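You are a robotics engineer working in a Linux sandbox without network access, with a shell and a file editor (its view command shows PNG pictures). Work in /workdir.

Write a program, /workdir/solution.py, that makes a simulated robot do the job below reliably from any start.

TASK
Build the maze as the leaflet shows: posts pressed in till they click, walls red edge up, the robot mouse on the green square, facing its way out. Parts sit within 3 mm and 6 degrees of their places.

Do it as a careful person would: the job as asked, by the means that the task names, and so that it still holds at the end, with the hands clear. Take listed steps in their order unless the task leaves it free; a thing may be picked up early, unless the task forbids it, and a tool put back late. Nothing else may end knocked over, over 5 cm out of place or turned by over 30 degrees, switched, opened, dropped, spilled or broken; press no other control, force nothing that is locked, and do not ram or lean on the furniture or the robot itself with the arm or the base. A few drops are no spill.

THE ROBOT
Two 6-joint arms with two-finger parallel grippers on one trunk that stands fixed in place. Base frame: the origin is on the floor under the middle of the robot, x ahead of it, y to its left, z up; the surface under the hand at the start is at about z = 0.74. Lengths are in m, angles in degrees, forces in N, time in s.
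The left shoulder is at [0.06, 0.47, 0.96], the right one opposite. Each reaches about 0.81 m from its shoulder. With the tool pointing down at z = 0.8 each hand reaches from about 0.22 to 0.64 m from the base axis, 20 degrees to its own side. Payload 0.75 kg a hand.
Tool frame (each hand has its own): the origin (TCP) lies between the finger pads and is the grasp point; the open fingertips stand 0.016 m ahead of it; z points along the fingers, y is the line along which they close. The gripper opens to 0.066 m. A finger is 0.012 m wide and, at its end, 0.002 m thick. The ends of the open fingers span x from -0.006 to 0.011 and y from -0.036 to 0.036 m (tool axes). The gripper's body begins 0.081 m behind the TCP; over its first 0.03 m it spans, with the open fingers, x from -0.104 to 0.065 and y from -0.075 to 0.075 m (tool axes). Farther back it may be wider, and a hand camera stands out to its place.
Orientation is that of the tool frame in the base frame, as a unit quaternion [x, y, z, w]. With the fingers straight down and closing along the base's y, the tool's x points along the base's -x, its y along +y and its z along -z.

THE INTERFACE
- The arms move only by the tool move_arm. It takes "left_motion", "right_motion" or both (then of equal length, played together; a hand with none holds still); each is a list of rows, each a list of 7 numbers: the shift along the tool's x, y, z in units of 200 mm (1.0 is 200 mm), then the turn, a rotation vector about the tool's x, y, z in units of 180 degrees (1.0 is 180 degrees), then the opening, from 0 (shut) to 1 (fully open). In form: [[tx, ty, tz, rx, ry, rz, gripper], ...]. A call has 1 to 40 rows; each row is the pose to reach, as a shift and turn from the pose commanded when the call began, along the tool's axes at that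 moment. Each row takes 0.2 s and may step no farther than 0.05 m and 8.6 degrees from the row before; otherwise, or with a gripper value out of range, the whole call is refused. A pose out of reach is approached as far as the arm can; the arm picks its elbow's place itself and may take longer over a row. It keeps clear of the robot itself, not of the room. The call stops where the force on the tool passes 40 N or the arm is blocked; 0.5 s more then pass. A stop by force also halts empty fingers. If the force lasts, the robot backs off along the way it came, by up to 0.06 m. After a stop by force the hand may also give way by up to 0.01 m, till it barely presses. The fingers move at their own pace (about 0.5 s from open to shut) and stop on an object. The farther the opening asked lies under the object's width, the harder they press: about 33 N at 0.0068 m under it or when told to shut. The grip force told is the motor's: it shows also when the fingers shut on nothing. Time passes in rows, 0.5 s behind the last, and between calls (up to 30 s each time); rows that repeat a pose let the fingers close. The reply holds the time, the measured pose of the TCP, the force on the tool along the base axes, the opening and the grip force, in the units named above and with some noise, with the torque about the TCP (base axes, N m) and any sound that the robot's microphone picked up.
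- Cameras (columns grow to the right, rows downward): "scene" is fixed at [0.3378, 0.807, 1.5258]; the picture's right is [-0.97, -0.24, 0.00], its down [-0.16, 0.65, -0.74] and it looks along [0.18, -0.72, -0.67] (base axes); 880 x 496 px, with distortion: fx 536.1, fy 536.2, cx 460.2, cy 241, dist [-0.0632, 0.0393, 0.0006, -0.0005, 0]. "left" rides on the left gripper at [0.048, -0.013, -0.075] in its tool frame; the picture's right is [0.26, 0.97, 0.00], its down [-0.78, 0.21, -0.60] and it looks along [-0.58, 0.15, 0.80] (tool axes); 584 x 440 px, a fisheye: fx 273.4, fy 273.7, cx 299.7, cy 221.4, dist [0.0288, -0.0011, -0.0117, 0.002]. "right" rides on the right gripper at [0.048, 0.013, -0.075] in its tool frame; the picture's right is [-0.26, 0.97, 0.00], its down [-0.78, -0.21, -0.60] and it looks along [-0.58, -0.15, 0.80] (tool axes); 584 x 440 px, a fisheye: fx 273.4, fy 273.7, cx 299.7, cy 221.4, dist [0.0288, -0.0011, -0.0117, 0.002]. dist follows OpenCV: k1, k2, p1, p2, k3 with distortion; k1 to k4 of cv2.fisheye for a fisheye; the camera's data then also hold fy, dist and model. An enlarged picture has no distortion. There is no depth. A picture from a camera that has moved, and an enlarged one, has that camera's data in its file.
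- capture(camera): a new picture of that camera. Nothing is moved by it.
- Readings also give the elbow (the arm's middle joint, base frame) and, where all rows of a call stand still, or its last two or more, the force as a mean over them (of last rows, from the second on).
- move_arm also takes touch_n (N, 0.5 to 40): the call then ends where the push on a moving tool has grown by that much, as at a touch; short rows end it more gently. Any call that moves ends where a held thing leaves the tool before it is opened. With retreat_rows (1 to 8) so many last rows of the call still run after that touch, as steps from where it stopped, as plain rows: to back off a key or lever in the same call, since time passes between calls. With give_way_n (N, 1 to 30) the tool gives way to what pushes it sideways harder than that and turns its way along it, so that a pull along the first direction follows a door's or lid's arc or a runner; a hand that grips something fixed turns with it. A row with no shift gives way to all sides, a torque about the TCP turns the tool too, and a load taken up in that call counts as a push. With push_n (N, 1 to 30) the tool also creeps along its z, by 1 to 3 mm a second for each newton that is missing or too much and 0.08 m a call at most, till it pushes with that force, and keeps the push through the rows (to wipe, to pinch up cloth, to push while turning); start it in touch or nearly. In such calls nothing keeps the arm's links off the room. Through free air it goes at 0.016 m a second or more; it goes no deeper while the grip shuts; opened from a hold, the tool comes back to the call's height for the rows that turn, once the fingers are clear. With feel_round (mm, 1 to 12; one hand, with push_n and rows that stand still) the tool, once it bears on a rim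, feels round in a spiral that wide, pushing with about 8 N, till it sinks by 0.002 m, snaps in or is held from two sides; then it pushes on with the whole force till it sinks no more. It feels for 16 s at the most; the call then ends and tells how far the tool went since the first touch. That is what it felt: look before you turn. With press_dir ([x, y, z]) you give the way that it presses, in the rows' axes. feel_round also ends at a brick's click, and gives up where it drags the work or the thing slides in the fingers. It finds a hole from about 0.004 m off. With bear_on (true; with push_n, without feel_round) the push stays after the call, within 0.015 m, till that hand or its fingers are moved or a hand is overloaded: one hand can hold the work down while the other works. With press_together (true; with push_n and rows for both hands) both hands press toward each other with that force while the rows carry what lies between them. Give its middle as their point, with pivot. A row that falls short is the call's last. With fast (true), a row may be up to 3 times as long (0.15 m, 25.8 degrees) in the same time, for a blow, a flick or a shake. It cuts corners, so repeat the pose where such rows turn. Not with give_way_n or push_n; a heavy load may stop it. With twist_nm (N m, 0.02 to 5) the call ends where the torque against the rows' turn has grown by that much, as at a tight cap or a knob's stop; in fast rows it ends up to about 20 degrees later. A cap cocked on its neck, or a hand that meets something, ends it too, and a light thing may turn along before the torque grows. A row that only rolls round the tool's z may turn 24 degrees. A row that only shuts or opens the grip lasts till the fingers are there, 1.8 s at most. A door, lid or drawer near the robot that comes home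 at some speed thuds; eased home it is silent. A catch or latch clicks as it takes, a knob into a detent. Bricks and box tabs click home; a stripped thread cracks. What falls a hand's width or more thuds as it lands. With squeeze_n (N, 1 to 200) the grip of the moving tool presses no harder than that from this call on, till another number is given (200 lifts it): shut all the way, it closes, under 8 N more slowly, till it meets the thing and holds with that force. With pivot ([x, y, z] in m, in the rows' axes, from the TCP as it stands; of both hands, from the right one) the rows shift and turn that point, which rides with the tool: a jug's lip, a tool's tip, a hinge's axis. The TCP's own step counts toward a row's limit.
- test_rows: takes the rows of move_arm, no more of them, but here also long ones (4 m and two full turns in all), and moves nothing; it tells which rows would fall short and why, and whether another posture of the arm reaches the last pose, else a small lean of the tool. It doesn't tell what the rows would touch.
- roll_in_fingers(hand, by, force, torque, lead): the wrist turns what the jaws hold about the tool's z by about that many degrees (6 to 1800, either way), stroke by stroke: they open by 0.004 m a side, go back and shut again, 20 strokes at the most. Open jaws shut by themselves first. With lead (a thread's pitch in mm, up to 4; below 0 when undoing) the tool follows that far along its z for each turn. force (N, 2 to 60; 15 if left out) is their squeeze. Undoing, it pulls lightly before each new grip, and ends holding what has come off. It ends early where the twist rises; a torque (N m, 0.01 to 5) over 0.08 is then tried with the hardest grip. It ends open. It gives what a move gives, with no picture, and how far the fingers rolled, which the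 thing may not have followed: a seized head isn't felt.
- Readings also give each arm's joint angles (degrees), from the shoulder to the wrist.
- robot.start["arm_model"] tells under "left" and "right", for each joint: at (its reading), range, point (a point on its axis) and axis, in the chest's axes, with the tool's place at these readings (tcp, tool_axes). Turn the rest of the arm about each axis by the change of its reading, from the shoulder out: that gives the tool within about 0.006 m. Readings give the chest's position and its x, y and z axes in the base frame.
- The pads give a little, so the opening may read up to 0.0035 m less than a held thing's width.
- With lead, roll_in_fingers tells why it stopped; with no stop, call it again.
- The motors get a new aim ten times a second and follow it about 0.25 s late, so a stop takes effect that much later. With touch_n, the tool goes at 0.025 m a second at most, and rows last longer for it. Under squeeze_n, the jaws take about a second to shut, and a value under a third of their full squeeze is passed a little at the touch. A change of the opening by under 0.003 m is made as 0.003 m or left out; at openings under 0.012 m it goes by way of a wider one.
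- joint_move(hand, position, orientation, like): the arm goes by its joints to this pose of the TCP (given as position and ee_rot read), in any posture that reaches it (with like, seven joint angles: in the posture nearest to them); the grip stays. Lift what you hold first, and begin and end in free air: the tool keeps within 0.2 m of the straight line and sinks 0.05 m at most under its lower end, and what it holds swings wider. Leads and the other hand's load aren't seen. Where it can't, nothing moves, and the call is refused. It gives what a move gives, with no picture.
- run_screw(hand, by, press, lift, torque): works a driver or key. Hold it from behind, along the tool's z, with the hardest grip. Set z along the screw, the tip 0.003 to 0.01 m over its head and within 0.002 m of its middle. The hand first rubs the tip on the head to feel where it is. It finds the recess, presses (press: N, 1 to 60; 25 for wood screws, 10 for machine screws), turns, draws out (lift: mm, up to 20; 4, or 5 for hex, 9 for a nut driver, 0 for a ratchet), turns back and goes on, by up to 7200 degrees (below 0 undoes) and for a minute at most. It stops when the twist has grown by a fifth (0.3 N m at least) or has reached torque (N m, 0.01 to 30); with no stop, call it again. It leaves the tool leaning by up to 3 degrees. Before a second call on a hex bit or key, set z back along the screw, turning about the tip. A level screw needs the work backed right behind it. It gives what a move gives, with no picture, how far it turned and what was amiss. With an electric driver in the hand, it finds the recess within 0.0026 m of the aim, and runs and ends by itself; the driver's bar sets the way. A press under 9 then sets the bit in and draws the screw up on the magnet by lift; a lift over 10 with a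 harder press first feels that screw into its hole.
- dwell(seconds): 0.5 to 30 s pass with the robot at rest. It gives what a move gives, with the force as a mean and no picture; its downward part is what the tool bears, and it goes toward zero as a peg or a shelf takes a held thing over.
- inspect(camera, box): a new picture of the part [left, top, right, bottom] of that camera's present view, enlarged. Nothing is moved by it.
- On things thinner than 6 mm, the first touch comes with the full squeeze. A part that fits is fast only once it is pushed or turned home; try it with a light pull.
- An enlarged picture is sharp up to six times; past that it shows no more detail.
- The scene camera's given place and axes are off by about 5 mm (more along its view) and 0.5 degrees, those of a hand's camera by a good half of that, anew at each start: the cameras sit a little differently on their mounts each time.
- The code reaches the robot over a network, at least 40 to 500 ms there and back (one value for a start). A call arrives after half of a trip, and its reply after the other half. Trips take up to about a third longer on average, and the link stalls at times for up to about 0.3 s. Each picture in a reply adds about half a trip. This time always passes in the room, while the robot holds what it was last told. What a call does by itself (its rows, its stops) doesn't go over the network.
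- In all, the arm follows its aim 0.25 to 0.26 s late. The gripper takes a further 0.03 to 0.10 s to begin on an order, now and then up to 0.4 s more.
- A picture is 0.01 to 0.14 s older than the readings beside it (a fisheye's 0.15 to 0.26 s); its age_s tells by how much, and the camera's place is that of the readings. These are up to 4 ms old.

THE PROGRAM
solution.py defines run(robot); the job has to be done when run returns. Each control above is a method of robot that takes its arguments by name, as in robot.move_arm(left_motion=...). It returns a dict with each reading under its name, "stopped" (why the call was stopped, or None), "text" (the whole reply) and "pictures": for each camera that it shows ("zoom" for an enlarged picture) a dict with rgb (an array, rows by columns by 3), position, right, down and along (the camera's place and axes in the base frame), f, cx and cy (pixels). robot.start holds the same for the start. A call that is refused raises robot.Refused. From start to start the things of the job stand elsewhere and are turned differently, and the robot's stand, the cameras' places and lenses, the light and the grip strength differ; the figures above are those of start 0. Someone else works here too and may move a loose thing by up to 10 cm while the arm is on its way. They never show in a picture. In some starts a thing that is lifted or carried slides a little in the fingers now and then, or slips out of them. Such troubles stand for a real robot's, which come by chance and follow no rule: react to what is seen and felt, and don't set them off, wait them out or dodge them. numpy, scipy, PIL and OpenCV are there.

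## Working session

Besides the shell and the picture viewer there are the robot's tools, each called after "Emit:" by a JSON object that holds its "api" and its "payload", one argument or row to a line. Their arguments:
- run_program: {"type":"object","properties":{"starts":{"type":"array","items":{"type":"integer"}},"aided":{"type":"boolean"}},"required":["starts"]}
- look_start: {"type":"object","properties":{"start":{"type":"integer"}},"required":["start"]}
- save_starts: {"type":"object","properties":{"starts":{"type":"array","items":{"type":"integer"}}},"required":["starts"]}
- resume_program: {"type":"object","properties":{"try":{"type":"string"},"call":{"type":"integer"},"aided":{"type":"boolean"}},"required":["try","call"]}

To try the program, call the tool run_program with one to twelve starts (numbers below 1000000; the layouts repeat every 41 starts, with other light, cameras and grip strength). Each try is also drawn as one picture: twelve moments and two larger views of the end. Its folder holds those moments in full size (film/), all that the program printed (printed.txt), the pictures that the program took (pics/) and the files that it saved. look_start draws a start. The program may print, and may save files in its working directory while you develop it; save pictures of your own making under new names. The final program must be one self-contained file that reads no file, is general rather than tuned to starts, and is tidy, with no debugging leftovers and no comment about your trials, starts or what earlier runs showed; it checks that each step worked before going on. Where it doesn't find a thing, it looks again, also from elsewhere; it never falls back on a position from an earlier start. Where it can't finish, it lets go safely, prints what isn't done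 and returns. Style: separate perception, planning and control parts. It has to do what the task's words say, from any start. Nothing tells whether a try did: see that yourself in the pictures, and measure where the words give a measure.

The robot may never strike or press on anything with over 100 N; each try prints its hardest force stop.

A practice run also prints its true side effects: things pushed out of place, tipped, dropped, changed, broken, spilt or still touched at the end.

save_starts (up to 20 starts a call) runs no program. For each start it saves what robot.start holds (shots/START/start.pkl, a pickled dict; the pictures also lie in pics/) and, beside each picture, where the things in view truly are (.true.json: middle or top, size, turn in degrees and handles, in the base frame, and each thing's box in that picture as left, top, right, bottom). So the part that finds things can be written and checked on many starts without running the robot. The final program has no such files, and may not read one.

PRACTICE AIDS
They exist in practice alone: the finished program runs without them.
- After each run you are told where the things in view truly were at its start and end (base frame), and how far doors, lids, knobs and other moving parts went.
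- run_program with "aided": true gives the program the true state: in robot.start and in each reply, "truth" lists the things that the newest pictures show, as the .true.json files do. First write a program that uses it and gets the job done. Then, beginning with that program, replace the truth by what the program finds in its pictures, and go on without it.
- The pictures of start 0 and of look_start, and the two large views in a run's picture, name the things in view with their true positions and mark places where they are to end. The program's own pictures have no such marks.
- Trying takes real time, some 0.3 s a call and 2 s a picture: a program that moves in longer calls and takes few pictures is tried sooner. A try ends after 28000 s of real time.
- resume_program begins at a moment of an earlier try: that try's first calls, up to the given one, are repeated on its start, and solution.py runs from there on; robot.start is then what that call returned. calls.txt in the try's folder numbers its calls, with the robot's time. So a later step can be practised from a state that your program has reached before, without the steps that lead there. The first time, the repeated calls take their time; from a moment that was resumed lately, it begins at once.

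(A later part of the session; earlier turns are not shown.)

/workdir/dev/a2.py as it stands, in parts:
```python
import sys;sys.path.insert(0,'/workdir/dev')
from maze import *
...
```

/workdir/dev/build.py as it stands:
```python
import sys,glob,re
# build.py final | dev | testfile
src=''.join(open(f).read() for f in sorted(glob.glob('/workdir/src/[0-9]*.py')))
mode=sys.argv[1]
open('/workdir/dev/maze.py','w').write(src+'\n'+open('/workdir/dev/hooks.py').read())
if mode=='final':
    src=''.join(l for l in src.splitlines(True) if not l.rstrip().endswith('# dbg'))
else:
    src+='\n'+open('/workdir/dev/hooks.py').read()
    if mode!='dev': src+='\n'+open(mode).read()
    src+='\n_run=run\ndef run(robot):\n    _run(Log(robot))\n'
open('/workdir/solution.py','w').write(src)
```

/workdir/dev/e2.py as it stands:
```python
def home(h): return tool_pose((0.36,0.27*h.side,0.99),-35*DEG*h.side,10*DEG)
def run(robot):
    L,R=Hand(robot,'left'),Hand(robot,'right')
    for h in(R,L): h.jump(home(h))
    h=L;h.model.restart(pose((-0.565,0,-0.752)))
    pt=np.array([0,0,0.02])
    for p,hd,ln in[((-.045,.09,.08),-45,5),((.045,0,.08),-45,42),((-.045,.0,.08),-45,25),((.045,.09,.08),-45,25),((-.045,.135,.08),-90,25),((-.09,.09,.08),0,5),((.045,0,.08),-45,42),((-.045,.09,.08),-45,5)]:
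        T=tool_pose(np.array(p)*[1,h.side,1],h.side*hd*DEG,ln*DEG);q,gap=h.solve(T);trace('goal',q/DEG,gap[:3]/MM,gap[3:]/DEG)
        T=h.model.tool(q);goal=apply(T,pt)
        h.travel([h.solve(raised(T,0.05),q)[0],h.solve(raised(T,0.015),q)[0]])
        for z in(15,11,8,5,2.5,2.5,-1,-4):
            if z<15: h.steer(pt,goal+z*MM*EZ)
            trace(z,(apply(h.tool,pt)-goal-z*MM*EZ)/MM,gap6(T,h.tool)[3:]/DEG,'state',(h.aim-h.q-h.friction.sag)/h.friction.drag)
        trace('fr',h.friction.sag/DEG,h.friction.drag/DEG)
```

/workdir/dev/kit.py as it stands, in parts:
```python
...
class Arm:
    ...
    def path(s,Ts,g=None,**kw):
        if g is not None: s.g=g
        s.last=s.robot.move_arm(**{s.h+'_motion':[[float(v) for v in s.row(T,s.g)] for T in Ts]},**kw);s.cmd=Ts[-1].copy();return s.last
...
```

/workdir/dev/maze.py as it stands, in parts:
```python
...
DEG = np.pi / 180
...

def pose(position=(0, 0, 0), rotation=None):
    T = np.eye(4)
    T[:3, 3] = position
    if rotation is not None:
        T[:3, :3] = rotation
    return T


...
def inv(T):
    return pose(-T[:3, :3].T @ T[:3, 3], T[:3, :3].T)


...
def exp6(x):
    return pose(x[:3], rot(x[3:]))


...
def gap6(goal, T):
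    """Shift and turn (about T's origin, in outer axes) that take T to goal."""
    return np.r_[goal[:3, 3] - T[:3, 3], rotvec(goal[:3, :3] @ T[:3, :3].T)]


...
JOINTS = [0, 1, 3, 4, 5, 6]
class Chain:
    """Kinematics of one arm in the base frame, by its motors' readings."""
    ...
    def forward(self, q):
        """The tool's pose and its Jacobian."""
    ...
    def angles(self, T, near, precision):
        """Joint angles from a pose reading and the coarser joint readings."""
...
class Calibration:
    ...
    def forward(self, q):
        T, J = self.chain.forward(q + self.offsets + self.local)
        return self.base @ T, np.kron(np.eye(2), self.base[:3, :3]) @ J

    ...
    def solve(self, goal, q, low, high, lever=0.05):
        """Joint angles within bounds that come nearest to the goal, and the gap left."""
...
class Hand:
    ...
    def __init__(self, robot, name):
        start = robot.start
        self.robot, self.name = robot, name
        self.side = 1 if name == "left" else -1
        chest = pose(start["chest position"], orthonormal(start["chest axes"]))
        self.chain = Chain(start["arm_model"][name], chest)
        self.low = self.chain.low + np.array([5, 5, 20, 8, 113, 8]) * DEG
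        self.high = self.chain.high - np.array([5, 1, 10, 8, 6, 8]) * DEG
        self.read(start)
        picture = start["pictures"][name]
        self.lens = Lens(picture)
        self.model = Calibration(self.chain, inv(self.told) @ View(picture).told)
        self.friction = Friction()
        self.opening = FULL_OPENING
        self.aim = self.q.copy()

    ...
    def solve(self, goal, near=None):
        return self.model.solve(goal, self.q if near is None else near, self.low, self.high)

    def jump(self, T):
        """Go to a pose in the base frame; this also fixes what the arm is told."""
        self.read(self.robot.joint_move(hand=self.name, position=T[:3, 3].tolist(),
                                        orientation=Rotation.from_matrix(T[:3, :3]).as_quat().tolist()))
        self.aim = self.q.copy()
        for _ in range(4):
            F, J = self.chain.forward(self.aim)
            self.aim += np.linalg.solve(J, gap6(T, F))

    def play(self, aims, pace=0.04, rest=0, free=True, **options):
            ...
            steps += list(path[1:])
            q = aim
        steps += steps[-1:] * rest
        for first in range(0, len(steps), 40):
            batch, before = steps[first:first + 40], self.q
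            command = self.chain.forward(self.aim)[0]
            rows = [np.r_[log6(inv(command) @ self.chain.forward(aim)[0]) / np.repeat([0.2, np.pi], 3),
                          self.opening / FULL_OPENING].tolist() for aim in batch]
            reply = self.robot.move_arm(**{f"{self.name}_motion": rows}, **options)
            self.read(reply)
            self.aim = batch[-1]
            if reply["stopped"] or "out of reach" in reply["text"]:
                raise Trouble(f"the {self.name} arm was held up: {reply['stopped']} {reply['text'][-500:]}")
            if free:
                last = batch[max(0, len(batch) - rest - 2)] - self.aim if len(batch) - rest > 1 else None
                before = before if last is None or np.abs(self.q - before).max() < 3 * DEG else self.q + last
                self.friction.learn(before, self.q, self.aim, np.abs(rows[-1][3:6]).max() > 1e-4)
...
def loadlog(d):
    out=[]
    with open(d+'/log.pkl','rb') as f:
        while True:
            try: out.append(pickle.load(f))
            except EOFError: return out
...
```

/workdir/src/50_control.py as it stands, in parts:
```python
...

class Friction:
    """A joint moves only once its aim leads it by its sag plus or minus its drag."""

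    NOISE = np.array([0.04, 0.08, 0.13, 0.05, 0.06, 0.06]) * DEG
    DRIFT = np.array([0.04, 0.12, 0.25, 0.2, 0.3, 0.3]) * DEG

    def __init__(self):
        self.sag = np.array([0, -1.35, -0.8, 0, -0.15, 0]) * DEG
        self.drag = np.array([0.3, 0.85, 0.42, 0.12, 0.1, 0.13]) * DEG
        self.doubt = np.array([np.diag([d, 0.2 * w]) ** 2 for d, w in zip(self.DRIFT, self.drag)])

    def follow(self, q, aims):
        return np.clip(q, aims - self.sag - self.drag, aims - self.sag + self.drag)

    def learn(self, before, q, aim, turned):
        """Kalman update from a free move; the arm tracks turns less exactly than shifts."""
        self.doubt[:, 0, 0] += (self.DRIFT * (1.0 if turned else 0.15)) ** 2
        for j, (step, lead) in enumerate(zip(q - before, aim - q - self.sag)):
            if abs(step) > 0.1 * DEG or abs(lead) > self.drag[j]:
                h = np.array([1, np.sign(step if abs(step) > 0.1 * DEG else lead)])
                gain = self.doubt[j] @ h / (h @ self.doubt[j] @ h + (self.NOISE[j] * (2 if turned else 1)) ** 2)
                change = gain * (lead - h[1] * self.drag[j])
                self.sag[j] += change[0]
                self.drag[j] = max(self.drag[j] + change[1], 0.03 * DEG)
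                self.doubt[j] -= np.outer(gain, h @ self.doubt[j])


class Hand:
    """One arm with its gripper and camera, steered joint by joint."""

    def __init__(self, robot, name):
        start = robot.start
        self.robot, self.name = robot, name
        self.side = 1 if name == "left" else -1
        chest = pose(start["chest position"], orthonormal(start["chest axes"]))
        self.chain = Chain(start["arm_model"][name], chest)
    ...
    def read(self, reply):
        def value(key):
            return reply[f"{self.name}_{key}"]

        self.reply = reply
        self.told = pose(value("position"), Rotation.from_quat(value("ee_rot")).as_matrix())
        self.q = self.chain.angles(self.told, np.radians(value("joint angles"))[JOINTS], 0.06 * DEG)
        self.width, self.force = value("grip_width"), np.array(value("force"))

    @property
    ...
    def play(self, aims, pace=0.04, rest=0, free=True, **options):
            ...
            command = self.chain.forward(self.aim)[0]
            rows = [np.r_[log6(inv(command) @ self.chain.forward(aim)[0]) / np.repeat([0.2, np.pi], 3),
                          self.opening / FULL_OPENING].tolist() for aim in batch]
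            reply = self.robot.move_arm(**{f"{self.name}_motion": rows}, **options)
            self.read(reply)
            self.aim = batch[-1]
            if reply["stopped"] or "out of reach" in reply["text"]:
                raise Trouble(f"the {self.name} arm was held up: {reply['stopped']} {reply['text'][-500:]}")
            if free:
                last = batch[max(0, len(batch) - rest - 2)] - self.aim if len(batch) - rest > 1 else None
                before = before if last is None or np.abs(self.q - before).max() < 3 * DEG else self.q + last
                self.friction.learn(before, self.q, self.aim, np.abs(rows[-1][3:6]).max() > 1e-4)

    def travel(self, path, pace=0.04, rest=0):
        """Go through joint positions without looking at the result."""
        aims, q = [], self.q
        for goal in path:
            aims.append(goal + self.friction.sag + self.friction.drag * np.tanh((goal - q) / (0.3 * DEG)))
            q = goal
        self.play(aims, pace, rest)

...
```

```bash
cd /workdir && cat > dev/a3.py <<'E'
import sys;sys.path.insert(0,'/workdir/dev')
from maze import *
L=loadlog(sys.argv[1]);st=L[0][2];ch=Chain(st['arm_model']['left'],pose(st['chest position']))
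cmd=None;qp=None
for n,kw,r in L[1:]:
    if n=='joint_move' and kw['hand']=='left': cmd=pose(kw['position'],Rotation.from_quat(kw['orientation']).as_matrix())
    elif n=='move_arm': cmd=cmd@exp6(np.array(kw['left_motion'][-1][:6])*np.repeat([.2,np.pi],3))
    else: continue
    T=pose(r['left_position'],Rotation.from_quat(r['left_ee_rot']).as_matrix());q=ch.angles(T,np.radians(r['left_joint angles'])[JOINTS],0.06*DEG)
    a=q.copy()
    for _ in range(5):
        F,J=ch.forward(a);a+=np.linalg.solve(J,gap6(cmd,F))
    J=ch.forward(q)[1];G=np.linalg.inv(J.T)
    tau=-np.linalg.solve(G[:3,:3],r['left_force'])
    if qp is not None: print(len(kw['left_motion']),'q',(q/DEG)[1:3].round(),'dq',((q-qp)/DEG)[[0,1,2,4]],'lead',((a-q)/DEG)[[0,1,2,4]],'tau',tau,'M',np.array(r['left_wrist_torque'])@J[3:,3:])
    qp=q
E
python3 dev/a3.py runs/017_start0 | head -64
```

```text
10 q [56. 40.] dq [  5.54  59.32 -69.33  13.11] lead [-0.05 -1.06  0.69 -0.46] tau [0.27 0.96 0.52] M [0.08 0.04 0.05]
1 q [57. 39.] dq [-0.02  0.65 -0.47  0.81] lead [-0.24 -1.18 -0.05 -0.59] tau [-0.77  1.22 -0.91] M [ 0.04 -0.07  0.08]
1 q [57. 40.] dq [-0.01 -0.12  0.26 -0.41] lead [-0.25 -1.54  0.84 -0.83] tau [-0.68  0.2   0.4 ] M [0.02 0.08 0.05]
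1 q [57. 41.] dq [ 0.02 -0.17  1.2  -1.15] lead [-0.28 -1.38  0.61 -0.64] tau [-0.66  0.43  0.9 ] M [0.07 0.1  0.02]
1 q [56. 42.] dq [ 0.02 -0.05  0.63 -0.65] lead [-0.31 -1.3   0.75 -0.79] tau [0.14 1.21 1.07] M [0.07 0.14 0.07]
1 q [56. 42.] dq [-0.02  0.01  0.1  -0.21] lead [-0.3  -1.3   0.77 -0.71] tau [-0.09  0.9   0.94] M [0.09 0.1  0.06]
1 q [56. 43.] dq [ 0.01 -0.09  1.08 -1.01] lead [-0.3  -1.12  0.36 -0.47] tau [-0.75  0.4   0.77] M [0.06 0.11 0.06]
1 q [56. 43.] dq [-0.05 -0.05  0.56 -0.53] lead [-0.25 -0.97  0.33 -0.56] tau [-0.77  0.85  0.97] M [0.03 0.08 0.03]
7 q [62. 39.] dq [  0.07   5.52  -4.75 -37.72] lead [ 0.04 -0.05 -1.52  0.64] tau [0.45 1.87 1.21] M [-0.03  0.13  0.01]
1 q [63. 38.] dq [ 0.3   0.91 -0.91  0.71] lead [ 0.14 -0.19 -2.45  0.97] tau [-0.08  1.19 -0.91] M [-0.02 -0.14 -0.03]
1 q [63. 38.] dq [-0.16  0.12  0.14 -0.79] lead [-0.38 -0.24 -1.26  0.43] tau [-0.3   1.84  0.88] M [-0.02  0.15  0.04]
1 q [64. 35.] dq [-0.2   1.24 -2.57  2.11] lead [-0.27 -0.23 -2.04  0.41] tau [-0.36  1.58 -0.6 ] M [-0.04 -0.11  0.01]
1 q [65. 35.] dq [ 0.03  0.49 -0.23  0.  ] lead [ 0.26 -0.4  -1.62 -0.16] tau [ 0.06  1.75 -0.41] M [-0.01  0.13 -0.04]
1 q [65. 35.] dq [ 0.03  0.11 -0.08 -0.25] lead [-0.34 -0.44 -1.47  0.01] tau [-1.08  2.01 -0.2 ] M [-0.    0.    0.04]
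1 q [65. 34.] dq [-0.1   0.65 -1.1   0.43] lead [ 0.1  -0.65 -1.12 -0.15] tau [-0.32  1.51 -0.55] M [ 0.03 -0.12 -0.02]
1 q [66. 34.] dq [ 0.06  0.39 -0.21  0.04] lead [ 0.33 -0.47 -1.47 -0.24] tau [-0.08  1.49 -0.5 ] M [-0.01  0.16 -0.05]
5 q [54. 47.] dq [  6.52 -11.39  12.95  13.62] lead [-0.2  -0.35 -0.66  0.03] tau [-0.15  1.62  0.58] M [ 0.02  0.02 -0.06]
1 q [55. 46.] dq [-0.13  0.55 -0.17  0.48] lead [-0.3  -0.43 -1.28 -0.13] tau [-0.43  1.59 -0.79] M [-0.03 -0.15  0.01]
1 q [55. 46.] dq [-0.01  0.41 -0.01 -0.24] lead [-0.3  -0.5  -1.11 -0.4 ] tau [-0.28  1.85 -0.38] M [-0.01  0.13  0.01]
1 q [56. 46.] dq [-0.01  0.45 -0.19 -0.11] lead [-0.3  -0.69 -0.9  -0.56] tau [-0.35  1.84 -0.72] M [0.01 0.11 0.04]
1 q [56. 46.] dq [-0.06  0.24 -0.27 -0.1 ] lead [-0.24 -0.69 -0.78 -0.56] tau [-0.46  1.27 -0.47] M [0.01 0.15 0.04]
1 q [56. 46.] dq [-0.01  0.01 -0.03  0.17] lead [ 0.27 -0.89 -1.09 -0.21] tau [-0.29  0.63 -0.79] M [-0.02 -0.09 -0.05]
1 q [56. 46.] dq [ 0.06 -0.07  0.32 -0.89] lead [ 0.24 -1.15  0.32 -0.71] tau [0.38 0.38 0.8 ] M [ 0.    0.1  -0.07]
1 q [56. 47.] dq [ 0.02 -0.05  0.89 -0.93] lead [-0.21 -1.03  0.22 -0.66] tau [-0.28  0.94  1.06] M [-0.03  0.14  0.03]
6 q [58. 39.] dq [-12.91   2.48  -8.1    6.03] lead [ 0.26 -0.08 -0.94  0.04] tau [0.3  1.52 0.96] M [0.04 0.12 0.07]
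1 q [59. 39.] dq [ 0.26  0.31  0.13 -0.45] lead [ 0.31 -0.28 -0.66 -0.06] tau [0.36 1.51 0.98] M [0.08 0.14 0.04]
1 q [59. 39.] dq [ 0.02  0.43 -0.02 -0.12] lead [ 0.29 -0.42 -0.61 -0.27] tau [0.38 1.63 0.55] M [0.07 0.13 0.01]
1 q [60. 37.] dq [ 0.01  1.01 -1.66  1.15] lead [ 0.28 -0.29 -1.8   0.29] tau [-0.07  1.83 -0.48] M [ 0.05 -0.13 -0.03]
1 q [61. 37.] dq [ 0.02  0.36 -0.44  0.11] lead [ 0.09 -0.39 -1.5   0.09] tau [ 0.23  1.21 -0.76] M [ 0.02 -0.08 -0.01]
1 q [61. 37.] dq [ 0.    0.02 -0.05  0.01] lead [ 0.1  -0.46 -1.49  0.17] tau [ 0.3   1.88 -0.45] M [ 0.05 -0.08  0.03]
1 q [61. 37.] dq [ 0.    0.42 -0.05 -0.15] lead [ 0.1  -0.43 -1.46 -0.11] tau [-0.39  1.39 -0.62] M [-0.02  0.14  0.01]
1 q [61. 37.] dq [ 0.01  0.26 -0.04 -0.33] lead [ 0.1  -0.41 -1.52  0.04] tau [ 0.37  1.87 -0.14] M [-0.02  0.11  0.04]
8 q [42. 70.] dq [ -4.77 -18.89  32.89  -0.46] lead [ 0.17 -0.4  -0.42  0.06] tau [-0.17  1.5   1.18] M [-0.01  0.09  0.06]
1 q [43. 70.] dq [ 0.05  0.48 -0.04  0.01] lead [ 0.35 -0.35 -1.4   0.4 ] tau [ 0.02  1.31 -1.11] M [-0.03 -0.09 -0.06]
1 q [43. 70.] dq [ 0.11  0.31 -0.13 -0.16] lead [ 0.3  -0.3  -1.29  0.23] tau [ 0.28  2.   -0.07] M [-0.03  0.11 -0.08]
1 q [43. 70.] dq [ 0.01 -0.03  0.78 -0.97] lead [-0.1  -0.73 -0.26  0.15] tau [-0.2   0.65  0.96] M [-0.01  0.13  0.05]
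1 q [43. 71.] dq [-0.    0.1   0.57 -0.78] lead [-0.14 -0.48 -0.1  -0.02] tau [0.56 1.33 1.06] M [-0.08  0.12  0.01]
1 q [43. 71.] dq [-0.    0.02  0.03 -0.02] lead [-0.21 -0.47 -0.22  0.09] tau [0.26 1.58 1.22] M [-0.05  0.13  0.01]
1 q [44. 71.] dq [-0.01  0.56  0.04 -0.09] lead [-0.2  -0.58 -0.49 -0.01] tau [-0.1   1.93  0.38] M [-0.05  0.09  0.03]
1 q [44. 70.] dq [-0.    0.47 -0.69  0.24] lead [ 0.31 -0.62 -0.92  0.14] tau [ 0.22  0.77 -1.65] M [ 0.   -0.06 -0.07]
15 q [47. 58.] dq [ 15.22   2.52 -12.34  15.8 ] lead [-0.07 -0.41 -0.31 -0.15] tau [0.12 1.95 1.38] M [-0.    0.1  -0.08]
1 q [47. 58.] dq [-0.05  0.43  0.13 -0.62] lead [-0.34 -0.46 -0.36  0.01] tau [-0.29  1.55  1.05] M [0.04 0.12 0.04]
1 q [48. 57.] dq [-0.07  0.79 -0.89  0.91] lead [-0.37 -0.41 -1.54  0.31] tau [-0.2   1.37 -1.12] M [ 0.05 -0.09  0.08]
1 q [48. 57.] dq [-0.06 -0.02  0.06 -0.71] lead [-0.32 -0.79 -0.1  -0.09] tau [0.08 1.2  0.99] M [0.02 0.1  0.04]
1 q [48. 58.] dq [-0.05  0.05  0.5  -0.72] lead [-0.31 -0.71  0.07 -0.17] tau [-0.81  1.77  1.18] M [0.02 0.1  0.06]
1 q [48. 58.] dq [-0.03  0.02  0.18 -0.01] lead [-0.28 -0.77 -0.1  -0.13] tau [-0.45  1.09  0.05] M [ 0.08 -0.1   0.08]
1 q [49. 58.] dq [ 0.05  0.62 -0.01 -0.12] lead [-0.27 -0.67 -0.65 -0.16] tau [-0.27  1.66  0.17] M [0.03 0.09 0.05]
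1 q [49. 58.] dq [-0.01  0.27 -0.09 -0.23] lead [-0.21 -0.7  -0.57 -0.16] tau [-0.21  1.21 -0.27] M [0.03 0.11 0.03]
10 q [63. 36.] dq [ -4.15  14.24 -21.65 -31.17] lead [ 0.03 -0.88  0.11 -0.37] tau [-0.12  1.77  1.12] M [-0.02  0.13  0.04]
1 q [63. 36.] dq [ 0.02  0.13  0.26 -0.46] lead [ 0.26 -0.69 -0.2  -0.21] tau [0.62 1.44 0.93] M [-0.    0.14 -0.03]
1 q [63. 37.] dq [ 0.02  0.06  0.49 -0.38] lead [-0.32 -0.53 -0.63 -0.03] tau [-0.35  1.54  0.89] M [-0.04  0.16 -0.  ]
1 q [64. 35.] dq [-0.04  0.96 -1.92  1.56] lead [-0.13 -0.4  -1.77  0.35] tau [-0.28  1.98 -0.39] M [ 0.05 -0.08  0.  ]
1 q [65. 34.] dq [-0.02  1.03 -1.48  0.53] lead [-0.29 -1.06 -0.6  -0.22] tau [-0.25  1.31 -0.62] M [-0.01 -0.14 -0.01]
1 q [65. 34.] dq [ 0.03 -0.12  0.16  0.31] lead [ 0.33 -0.96 -1.66  0.32] tau [ 0.47 -0.02 -0.66] M [ 0.01 -0.12 -0.06]
1 q [65. 34.] dq [ 0.15 -0.05  0.07 -0.38] lead [ 0.21 -0.23 -1.89  0.17] tau [-0.17  1.89  0.27] M [-0.01  0.14 -0.02]
1 q [65. 35.] dq [ 0.01 -0.23  0.77 -1.18] lead [ 0.18 -0.82 -0.2  -0.27] tau [0.46 1.26 1.05] M [-0.07  0.12 -0.03]
6 q [56. 41.] dq [-0.09 -9.44  6.33 39.15] lead [-0.16 -0.4  -0.46 -0.02] tau [-0.15  1.34  0.32] M [ 0.03 -0.08  0.03]
1 q [56. 40.] dq [-0.44  0.96 -0.42  0.48] lead [-0.18 -0.86 -0.5  -0.53] tau [-0.33  1.71 -0.66] M [ 0.08 -0.08  0.11]
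1 q [57. 39.] dq [ 0.08  0.62 -1.02  0.38] lead [ 0.36 -0.91 -0.4  -0.57] tau [ 0.37  1.53 -0.71] M [ 0.06 -0.08 -0.09]
1 q [57. 40.] dq [ 0.14 -0.18  0.94 -1.15] lead [ 0.27 -1.4   0.59 -0.67] tau [1.26 0.13 0.76] M [ 0.08  0.12 -0.05]
1 q [57. 41.] dq [ 0.01 -0.09  0.58 -0.51] lead [ 0.25 -1.37  0.61 -0.71] tau [0.21 0.42 0.88] M [ 0.04  0.16 -0.12]
1 q [57. 41.] dq [-0.03 -0.04  0.24 -0.17] lead [ 0.29 -1.41  0.55 -0.65] tau [0.25 0.21 0.88] M [ 0.04  0.08 -0.07]
1 q [57. 42.] dq [ 0.03 -0.06  0.71 -0.74] lead [ 0.27 -1.25  0.39 -0.55] tau [-0.02  0.46  0.84] M [ 0.    0.12 -0.09]
1 q [57. 42.] dq [ 0.02  0.32 -0.02 -0.34] lead [ 0.24 -0.88 -0.06 -0.43] tau [-0.13  1.54  0.4 ] M [ 0.01  0.12 -0.07]
```

```bash
cd /workdir && python3 - <<'E'
import re
s=open('src/50_control.py').read()
a=s.index('class Friction:');b=s.index('class Hand:')
s=s[:a]+'''class Friction:
    """A joint moves only once its aim leads it by its sag plus or minus its drag."""

    STIFFNESS = np.array([0.75, 2.06, 2.07, 0.17, 0.65, 0.18]) / DEG
    DRAG = np.array([0.29, 0.8, 0.42, 0.2, 0.18, 0.2]) * DEG
    BIAS = np.array([0, 0, 0.15, 0, 0, 0])

    def __init__(self):
        self.sag = np.array([0, -1.35, -0.8, 0, -0.15, 0]) * DEG
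        self.count = 0

    def follow(self, q, aims):
        return np.clip(q, aims - self.sag - self.DRAG, aims - self.sag + self.DRAG)

    def learn(self, step, lead, torques, turned):
        """Update the sag from a free move; a turn of the tool calls for a fresh estimate."""
        strain = np.clip((torques - self.BIAS) / self.STIFFNESS, -1.1 * self.DRAG, 1.1 * self.DRAG)
        if not turned:
            strain = np.where(np.abs(step) > 0.25 * DEG, np.sign(step) * self.DRAG, strain)
        self.count = 1 if turned else min(self.count + 1, 3)
        self.sag[1:] += (lead - strain - self.sag)[1:] / self.count


'''+s[b:]
a=s.index('            if free:');b=s.index('    def travel')
s=s[:a]+'''            if free:
                self.friction.learn(self.q - before, self.aim - self.q, self.torques, np.abs(rows[-1][3:6]).max() > 1e-4)

'''+s[b:]
s=s.replace('''        self.width, self.force = value("grip_width"), np.array(value("force"))
''','''        self.width = value("grip_width")
        self.force = np.array(reply.get(f"{self.name}_mean force", value("force")))
        J = self.chain.forward(self.q)[1]
        wrist, G = -J[3:, 3:].T @ value("wrist_torque"), np.linalg.inv(J.T)[:3]
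        self.torques = np.r_[-np.linalg.solve(G[:, :3], self.force + G[:, 3:] @ wrist), wrist]
''').replace('self.friction.drag','Friction.DRAG')
open('src/50_control.py','w').write(s)
E
sed -i "s/h.friction.drag)/Friction.DRAG,h.torques)/; s/,h.friction.drag\/DEG)/)/" dev/e2.py; python3 dev/build.py dev/e2.py
```

```text
(no output)
```

Emit:
{"api": "run_program", "payload": {
  "starts": [3],
  "aided": true
}}

```text
start 3: the program ran to its end; ended at 66 s after 66 calls; force stops 0; side effects: none; picture: runs/018_start3/film.png
truly, at the start (base frame, m): maze wall middle [0.409, -0.309, 0.76], turned -123.0 degrees; maze wall middle [0.377, -0.2, 0.76], turned -66.0 degrees; maze wall middle [0.493, -0.262, 0.76], turned -73.0 degrees; maze wall middle [0.554, -0.338, 0.76], turned -123.0 degrees; maze wall middle [0.76, -0.287, 0.76], turned -107.0 degrees; maze wall middle [0.647, -0.291, 0.76], turned -88.0 degrees; goal beacon middle [0.645, 0.265, 0.77], turned 90.0 degrees; robot mouse middle [0.716, 0.357, 0.756], turned -88.0 degrees; maze post middle [0.455, 0.325, 0.768], turned -90.0 degrees; maze post middle [0.505, 0.325, 0.768], turned -90.0 degrees; maze post middle [0.555, 0.325, 0.768], turned -90.0 degrees; maze post middle [0.455, 0.275, 0.768], turned -90.0 degrees; maze post middle [0.505, 0.275, 0.768], turned -90.0 degrees; maze post middle [0.555, 0.275, 0.768], turned -90.0 degrees
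truly, at the end (base frame, m): maze wall middle [0.409, -0.309, 0.76], turned -123.0 degrees; maze wall middle [0.377, -0.2, 0.76], turned -66.0 degrees; maze wall middle [0.493, -0.262, 0.76], turned -73.0 degrees; maze wall middle [0.554, -0.338, 0.76], turned -123.0 degrees; maze wall middle [0.76, -0.287, 0.76], turned -107.0 degrees; maze wall middle [0.647, -0.291, 0.76], turned -88.0 degrees; goal beacon middle [0.645, 0.265, 0.77], turned 90.0 degrees; robot mouse middle [0.716, 0.357, 0.756], turned -88.0 degrees; maze post middle [0.455, 0.325, 0.768], turned -90.0 degrees; maze post middle [0.505, 0.325, 0.768], turned -90.0 degrees; maze post middle [0.555, 0.325, 0.768], turned -90.0 degrees; maze post middle [0.455, 0.275, 0.768], turned -90.0 degrees; maze post middle [0.505, 0.275, 0.768], turned -90.0 degrees; maze post middle [0.555, 0.275, 0.768], turned -90.0 degrees; leaflet middle [0.829, 0.062, 0.873], turned -87.0 degrees
```

```bash
cd /workdir && cut -d']' -f2- runs/018_start3/trace.txt | tr -s ' '
```

```text
 goal [39.39 56.4 42.33 0.5 76.34 -5.75] [ 0. -0. 0.] [ 0. 0. -0.]
 15 [ 0.64 -0.97 4.12] [0.18 0.36 0.06] state [-0.23 1. 1.1 -1.1 -0.52 -1.1 ] [-0.52 1.66 1.14 -0.06 -0.06 -0.08]
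 11 [ 0.89 -1.24 -1.3 ] [0.24 0.45 0.06] state [ 0.96 0.81 1.38 -1.17 -0.38 0.39] [ 0.27 1.69 1.07 -0.05 -0.09 0. ]
 8 [-0.29 0.22 -0.5 ] [-0.03 0.16 0.32] state [-0.99 0.39 0.81 -0.75 1.05 -1.13] [-0.08 0.91 1.03 -0.02 0.08 -0.08]
 5 [ 0.51 0.27 -0.59] [0.05 0.31 0.33] state [-0.85 1.06 0.2 -0.75 0.38 -0.96] [-0.24 1.53 0.5 -0.05 -0.08 -0.13]
 2.50 [ 1.03 -0.23 0.9 ] [0.13 0.44 0.34] state [ 1.14 0.84 1.49 -0.89 -1.44 1.68] [ 0.45 1.44 0.79 -0.03 -0.1 0.1 ]
 2.50 [ 0.73 -0.23 -0.38] [0.1 0.42 0.31] state [ 1.08 0.68 0.98 -0.7 -0.26 1.37] [ 0.54 1.04 0.91 -0.01 -0.1 0.08]
 -1 [ 0.2 -0.26 -0.08] [0.1 0.27 0.29] state [ 1.08 0.94 -0.35 -1.14 0.09 1.23] [-0.35 0.94 0.17 -0.04 -0.06 0.12]
 -4 [ 0.48 -0.72 0.31] [0.07 0.36 0.3 ] state [ 0.85 1.02 -0.03 -0.39 -0.24 0.96] [ 0.08 1.83 0.81 0.01 -0.05 0.07]
 fr [ 0. -1.04 -0.8 0.2 0.14 0.31]
 goal [39.49 64.11 36.87 6.08 37.35 -8.98] [ 0. -0. 0.] [ 0. 0. -0.]
 15 [-0.63 -0.2 -3.67] [ 0.25 -0.66 -0.33] state [ 0.12 1.08 1.06 -1.1 -0.89 -1.1 ] [-0.23 1.78 1.07 -0.05 -0.1 -0.08]
 11 [-1.08 0.44 -2.2 ] [-0. -0.69 -0.26] state [ 0.71 0.58 0.65 -1.01 -0.34 0.27] [ 0.2 0.36 0.53 -0.02 -0.15 -0.01]
 8 [-0.55 0.31 -1.83] [ 0.21 -0.46 -0.39] state [ 0.98 0.97 0.28 -0.89 0.24 -0.19] [ 0.32 1.23 0.71 -0.02 -0.12 -0.02]
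 5 [-2.36 1.51 -4.85] [-0.45 -1.11 -0.25] state [ 0.95 1.17 -2.73 -0.83 2.22 1.1 ] [-0.13 1.78 -0.57 0. 0.11 0.04]
 2.50 [-2.6 0.36 -3.14] [-0.3 -1.26 -0.07] state [-1.32 1.27 -2.75 0.54 2.1 -1.73] [-0.6 1.15 -0.43 -0.02 -0.06 -0.06]
 2.50 [-0.89 0.37 -2.61] [-0.25 -1.16 -0.1 ] state [-1.11 0.96 -1.47 0.07 1.48 -1.4 ] [-0.42 1.9 -0.39 -0.03 0.1 -0.05]
 -1 [ 0.32 0.37 -2.05] [-0.45 -1.09 -0.14] state [ 0.08 0.66 -0.17 -0.39 -0.35 0.57] [ 0.03 2. -0.28 0.03 0.12 0.06]
 -4 [ 0.1 -0.05 0.45] [-0.51 -1.1 -0.3 ] state [ 0.95 0.42 1.16 -0.6 -2.13 0.91] [-0.3 1.93 -0.03 0.03 -0.11 0.05]
 fr [ 0. -1.44 -1.15 0.17 0.31 -0.03]
 goal [45.7 55.54 47.51 -0.37 51.99 0.82] [ 0. -0. 0.] [ 0. 0. -0.]
 15 [-1.24 -2.02 5.97] [0.29 0.26 0.19] state [-0.66 1.08 1.1 -0.68 -0.78 1.1 ] [ 0.57 1.77 1.19 -0.02 -0.09 0.05]
 11 [-0.71 -1.29 -2.59] [0.04 0.01 0.07] state [-1.44 0.66 1.25 -0.36 -1.82 -1.07] [ 0.01 1.39 0.17 -0.03 -0.13 -0.09]
 8 [-0.41 -1.01 0.2 ] [ 0.04 -0. 0.06] state [-1.27 0.53 1. -0.34 -0.95 -0.9 ] [-0.15 1.08 0.62 0. -0.11 -0.06]
 5 [ 0.47 -1.49 2.16] [0.27 0.27 0.08] state [-1.22 0.6 1.58 -0.22 -1.25 -0.87] [-0.26 0.98 0.85 -0.01 -0.09 -0.06]
 2.50 [-0.22 -0.02 -0.47] [0.19 0.12 0.03] state [-1. 0.66 0.99 -0.75 -0.95 -0.85] [-0.18 1.11 1.1 -0.04 -0.15 -0.06]
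 2.50 [-0.22 0.18 -1.27] [0.18 0.11 0.03] state [-0.29 0.78 0.81 -1.01 -0.77 0.21] [ 0.06 1.57 0.98 -0.02 -0.13 -0.01]
 -1 [ 0.29 -0.63 0.46] [ 0.37 0.25 -0.01] state [-0.27 1.06 0.65 -1.02 -0.16 -0.2 ] [-0.41 2.2 1.33 -0.03 -0.12 -0.03]
 -4 [-0.24 0.28 -1.68] [0.11 0. 0.02] state [-0.98 0.9 -0.04 -0.57 0.1 -1. ] [-0.26 1.65 -0. -0.03 -0.01 -0.01]
 fr [ 0. -1.38 -0.63 0.34 0.12 -0.12]
 goal [ 33.15 59.85 39.03 5.95 56.78 -14.08] [ 0. -0. 0.] [ 0. 0. -0.]
 15 [-0.88 3.31 -1.54] [ 0.09 -0.53 -0.29] state [ 1.05 0.89 0.6 -0.52 -0.29 -1.1 ] [-0.19 1.47 0.67 -0.02 -0.03 -0.1 ]
 11 [-0.36 1.98 -3.14] [-0.22 -1.19 -0.15] state [ 1.59 0.86 -1.03 -1.36 0.59 -0.03] [ 0.32 2.21 -0.31 -0.03 0.1 -0.03]
 8 [0.9 0.9 0.52] [-0.05 -0.81 -0.14] state [ 1.33 0.75 1.18 -0.73 -1.69 -0.67] [ 0.01 1.79 0.37 -0.02 -0.13 -0.02]
 5 [-0.39 0.02 -0.14] [-0.31 -1.1 0.07] state [ 0.91 0.89 -0.56 -0.53 -0.18 0.07] [ 0.34 2.16 -0.3 -0.01 0.11 0.02]
 2.50 [-0.57 -0. -1.26] [-0.4 -1.26 0.08] state [ 0.75 0.87 -0.26 -0.19 -1.68 -0.32] [ 0.48 1.51 -0.51 0.01 -0.13 -0.01]
 2.50 [ 0.73 -0.67 1.46] [-0.3 -1.14 0.31] state [-0.9 0.61 0.49 -0.05 -1.13 -1.56] [-0.19 1.65 -0.16 -0.03 0.08 -0.08]
 -1 [ 2.59 -0.95 5.51] [-0.05 -0.79 0.12] state [-0.69 0.28 2.59 0.15 -2.39 -2.05] [-0.03 1.24 0.9 -0. -0.14 -0.06]
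 -4 [ 1.61 -0. 3.09] [-0.22 -0.95 0.16] state [ 1.28 0. 1.84 -0.76 -1.74 1.38] [ 0.36 -0.08 0.28 -0. -0.08 0.07]
 fr [ 0. -1.51 -0.33 0.07 -0.45 -0.01]
 goal [ 28.57 43.67 70.54 26.48 56.24 -74.53] [ 0. -0. -0.] [ 0. 0. -0.]
 15 [-0.58 0.97 2.41] [ 0.1 0.51 -0.25] state [-0.07 0.79 1.02 0.09 -0.42 -1.1 ] [ 0.17 1.31 1.04 0. -0.05 -0.07]
 11 [-0.75 0.11 -2.81] [-0.12 -0.28 -0.03] state [-0.99 0.76 -0.88 -1.14 0.67 -0.79] [ 0.02 1.74 -0.93 -0.05 0.1 -0.06]
 8 [-0.3 0.15 -3.81] [-0.22 -0.38 -0.01] state [-0.5 0.6 -0.23 -0.52 -1.08 -0.95] [-0.58 1.04 -1.44 -0.01 -0.11 -0.06]
 5 [ 1.29 -0.97 1.89] [-0.08 -0.2 0.12] state [-0.72 0.6 -0.27 -1.08 0.19 -0.23] [-0.17 1.47 -1.22 -0.08 0.07 -0.02]
 2.50 [ 2.35 -0.71 1.6 ] [-0.01 0.22 -0.37] state [1.13 0. 1.36 0.05 0.08 0.33] [ 0.05 -0.15 0.9 0.06 -0.04 0.04]
 2.50 [-0.23 -0.75 0.48] [-0.18 -0.2 -0.22] state [ 0.74 -0.7 1.08 -0.32 0.86 1.1 ] [ 0.3 -1.27 0.97 0. 0.08 0.08]
 -1 [ 0.82 -1.77 1.83] [0.21 0.46 0.03] state [-1.32 0.72 1.69 0.93 -1.54 -1.98] [-0.07 1.48 0.99 0.07 -0.07 -0.03]
 -4 [ 0.87 -0.71 -0.76] [0.29 0.5 0.05] state [-0.94 0.74 1.66 0.66 -1.47 -1.1 ] [-0.53 1.28 0.87 0.02 -0.09 -0.03]
 fr [ 0. -1.12 -0.6 0.06 0.09 -0.01]
 goal [43.69 47.94 58.7 -3.65 69.81 44.8 ] [ 0. -0. 0.] [0. 0. 0.]
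 15 [-0.52 -0.2 0.69] [-0.01 -0.28 0.1 ] state [ 0.08 0.85 1.02 -1.05 -0.57 1.1 ] [-0.14 1.4 1.03 -0.04 -0.07 0.07]
 11 [-1.11 1.3 -4.32] [-0.59 -0.87 0.06] state [-0.95 0.84 -1.46 -0.94 1.18 -0.94] [-0.15 1.37 -1.23 -0.04 0.03 -0.06]
 8 [ 0.16 0.81 -4.21] [-0.41 -0.79 -0.03] state [-0.71 0.71 0.11 -1.27 -0.98 -0.94] [ 0.13 1.26 -0.31 -0.05 -0.1 -0.06]
 5 [-0.3 1.29 -1.41] [-0.59 -0.9 -0.25] state [ 1.29 0.84 -1.27 -1.08 0.8 0.86] [ 0.04 1.36 -1.18 -0.03 0.1 0.1 ]
 2.50 [ 0.82 -0.22 -0.22] [-0.22 -0.53 -0.22] state [ 1.21 0.37 1.04 -1.17 -0.39 1.02] [ 0.38 0.41 0.9 -0.04 -0.08 0.08]
 2.50 [-0.36 0.46 -0.41] [-0.45 -0.76 -0.25] state [ 1.04 0.17 0.22 -0.8 0.64 0.74] [ 0.54 0.48 0.04 -0.01 0.1 0.07]
 -1 [ 0.07 0.02 -0.61] [-0.14 -0.44 -0.14] state [ 0.66 0.64 0.75 -0.59 -0.17 0.9 ] [-0.01 1.16 1.14 -0. -0.06 0.1 ]
 -4 [-0.94 -0.17 -0.91] [-0.33 -0.64 -0.26] state [ 0.71 0.9 0.16 -0.5 -1.44 0.69] [ 0.02 1.55 -0.04 -0.01 -0.09 0.1 ]
 fr [ 0. -1.39 -0.2 -0.13 -0.23 0.05]
 goal [39.49 64.11 36.87 6.08 37.35 -8.98] [ 0. -0. 0.] [ 0. 0. -0.]
 15 [-0.71 -0.65 -5.68] [-0.21 -0.34 0.01] state [-0.26 0.76 0.77 -0.65 -1.1 -0.16] [ 0.28 1.25 0.82 -0.02 -0.16 -0.01]
 11 [-1.63 0.22 -4.54] [-0.85 -0.7 0.16] state [-1.43 0.82 -1.07 0.38 0.6 -1.08] [-0.44 1.67 -0.56 -0. 0.1 -0.01]
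 8 [-1.16 0.28 -1.17] [-0.9 -0.77 -0.05] state [ 0.53 1.01 -1.01 -1.33 -0.23 1.41] [ 0.03 1.94 -0.39 0. 0.12 0.04]
 5 [-2.09 -0.37 -4.31] [-0.63 -0.69 0.07] state [-1.31 0.5 0.14 0.3 0.17 -1.4 ] [-0.4 0.01 0.55 -0.03 -0.12 -0.05]
 2.50 [-1.26 -1.2 -1.31] [-0.34 -0.38 0.13] state [-1.37 0.97 0.87 -0.09 -0.97 -1.16] [-0.78 1.82 0.93 -0.02 -0.15 -0.03]
 2.50 [-1.15 -1.1 -1.51] [-0.33 -0.36 0.14] state [-1.4 1.02 0.92 0.01 -1.08 -1.12] [-0.06 1.84 0.93 0. -0.13 -0.04]
 -1 [-1.24 -1.01 -0.02] [-0.37 -0.39 0.14] state [-1.41 1.07 0.91 -0.1 -1.26 -1.2 ] [-0.62 2.26 1.02 -0.02 -0.17 -0.05]
 -4 [-0.79 -0.37 -0.49] [-0.88 -0.8 -0.13] state [ 0.89 0.84 -0.36 -1.38 -0.65 1.59] [ 0.64 1.96 -0.4 -0.01 0.09 0.03]
 fr [ 0. -2.12 0.47 0.44 -0.72 -0.36]
 goal [39.39 56.4 42.33 0.5 76.34 -5.75] [ 0. -0. 0.] [ 0. 0. -0.]
 15 [-2.03 -2.99 4.4 ] [0.55 0.02 0.5 ] state [-0.63 1.1 1.1 0.78 -0.92 -1.1 ] [-0.27 1.81 1.13 0.03 -0.11 -0.11]
 11 [ 0.74 -0.37 1.13] [0.62 0.04 0.49] state [-0.84 0.99 1.28 0.56 -1.1 -1.21] [-0.39 1.81 1.07 0.02 -0.12 -0.08]
 8 [ 0.4 0.16 -0.29] [ 0.42 -0.2 0.45] state [-0.68 0.98 0.31 0.65 -0.47 -1.13] [-0.03 1.5 0.4 0.03 -0.05 -0.05]
 5 [-0.64 0.8 -1.71] [ 0.02 -0.64 0.47] state [ 1.03 0.83 -0.87 0.72 0.19 1.33] [ 0.36 1.2 -0.98 0.04 0.08 0.07]
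 2.50 [-0.25 -0.29 -0.92] [ 0.03 -0.64 0.46] state [ 0.87 0.85 -0.72 0.78 0.06 1.06] [ 0.2 1.63 -0.76 0.03 0.06 0.11]
 2.50 [-0.39 -0.05 0.19] [-0.05 -0.7 0.59] state [-1.11 0.73 -1.01 1.11 0.65 -1.15] [-0.16 1.04 -0.88 0.05 0.08 -0.06]
 -1 [ 2.13 -1.22 1.79] [ 0.32 -0.37 0.59] state [-0.78 0.96 -0.32 0.82 -0.32 -0.81] [-0.44 1.42 0.22 0.06 -0.07 -0.09]
 -4 [ 0.57 0.39 -0.91] [ 0.01 -0.65 0.45] state [ 1.11 -0.37 0.9 0.79 -0.34 1.22] [ 0.71 -0.99 0.5 0.02 -0.11 0.1 ]
 fr [ 0. -1.65 0.47 -0.21 -0.69 0.2 ]
```

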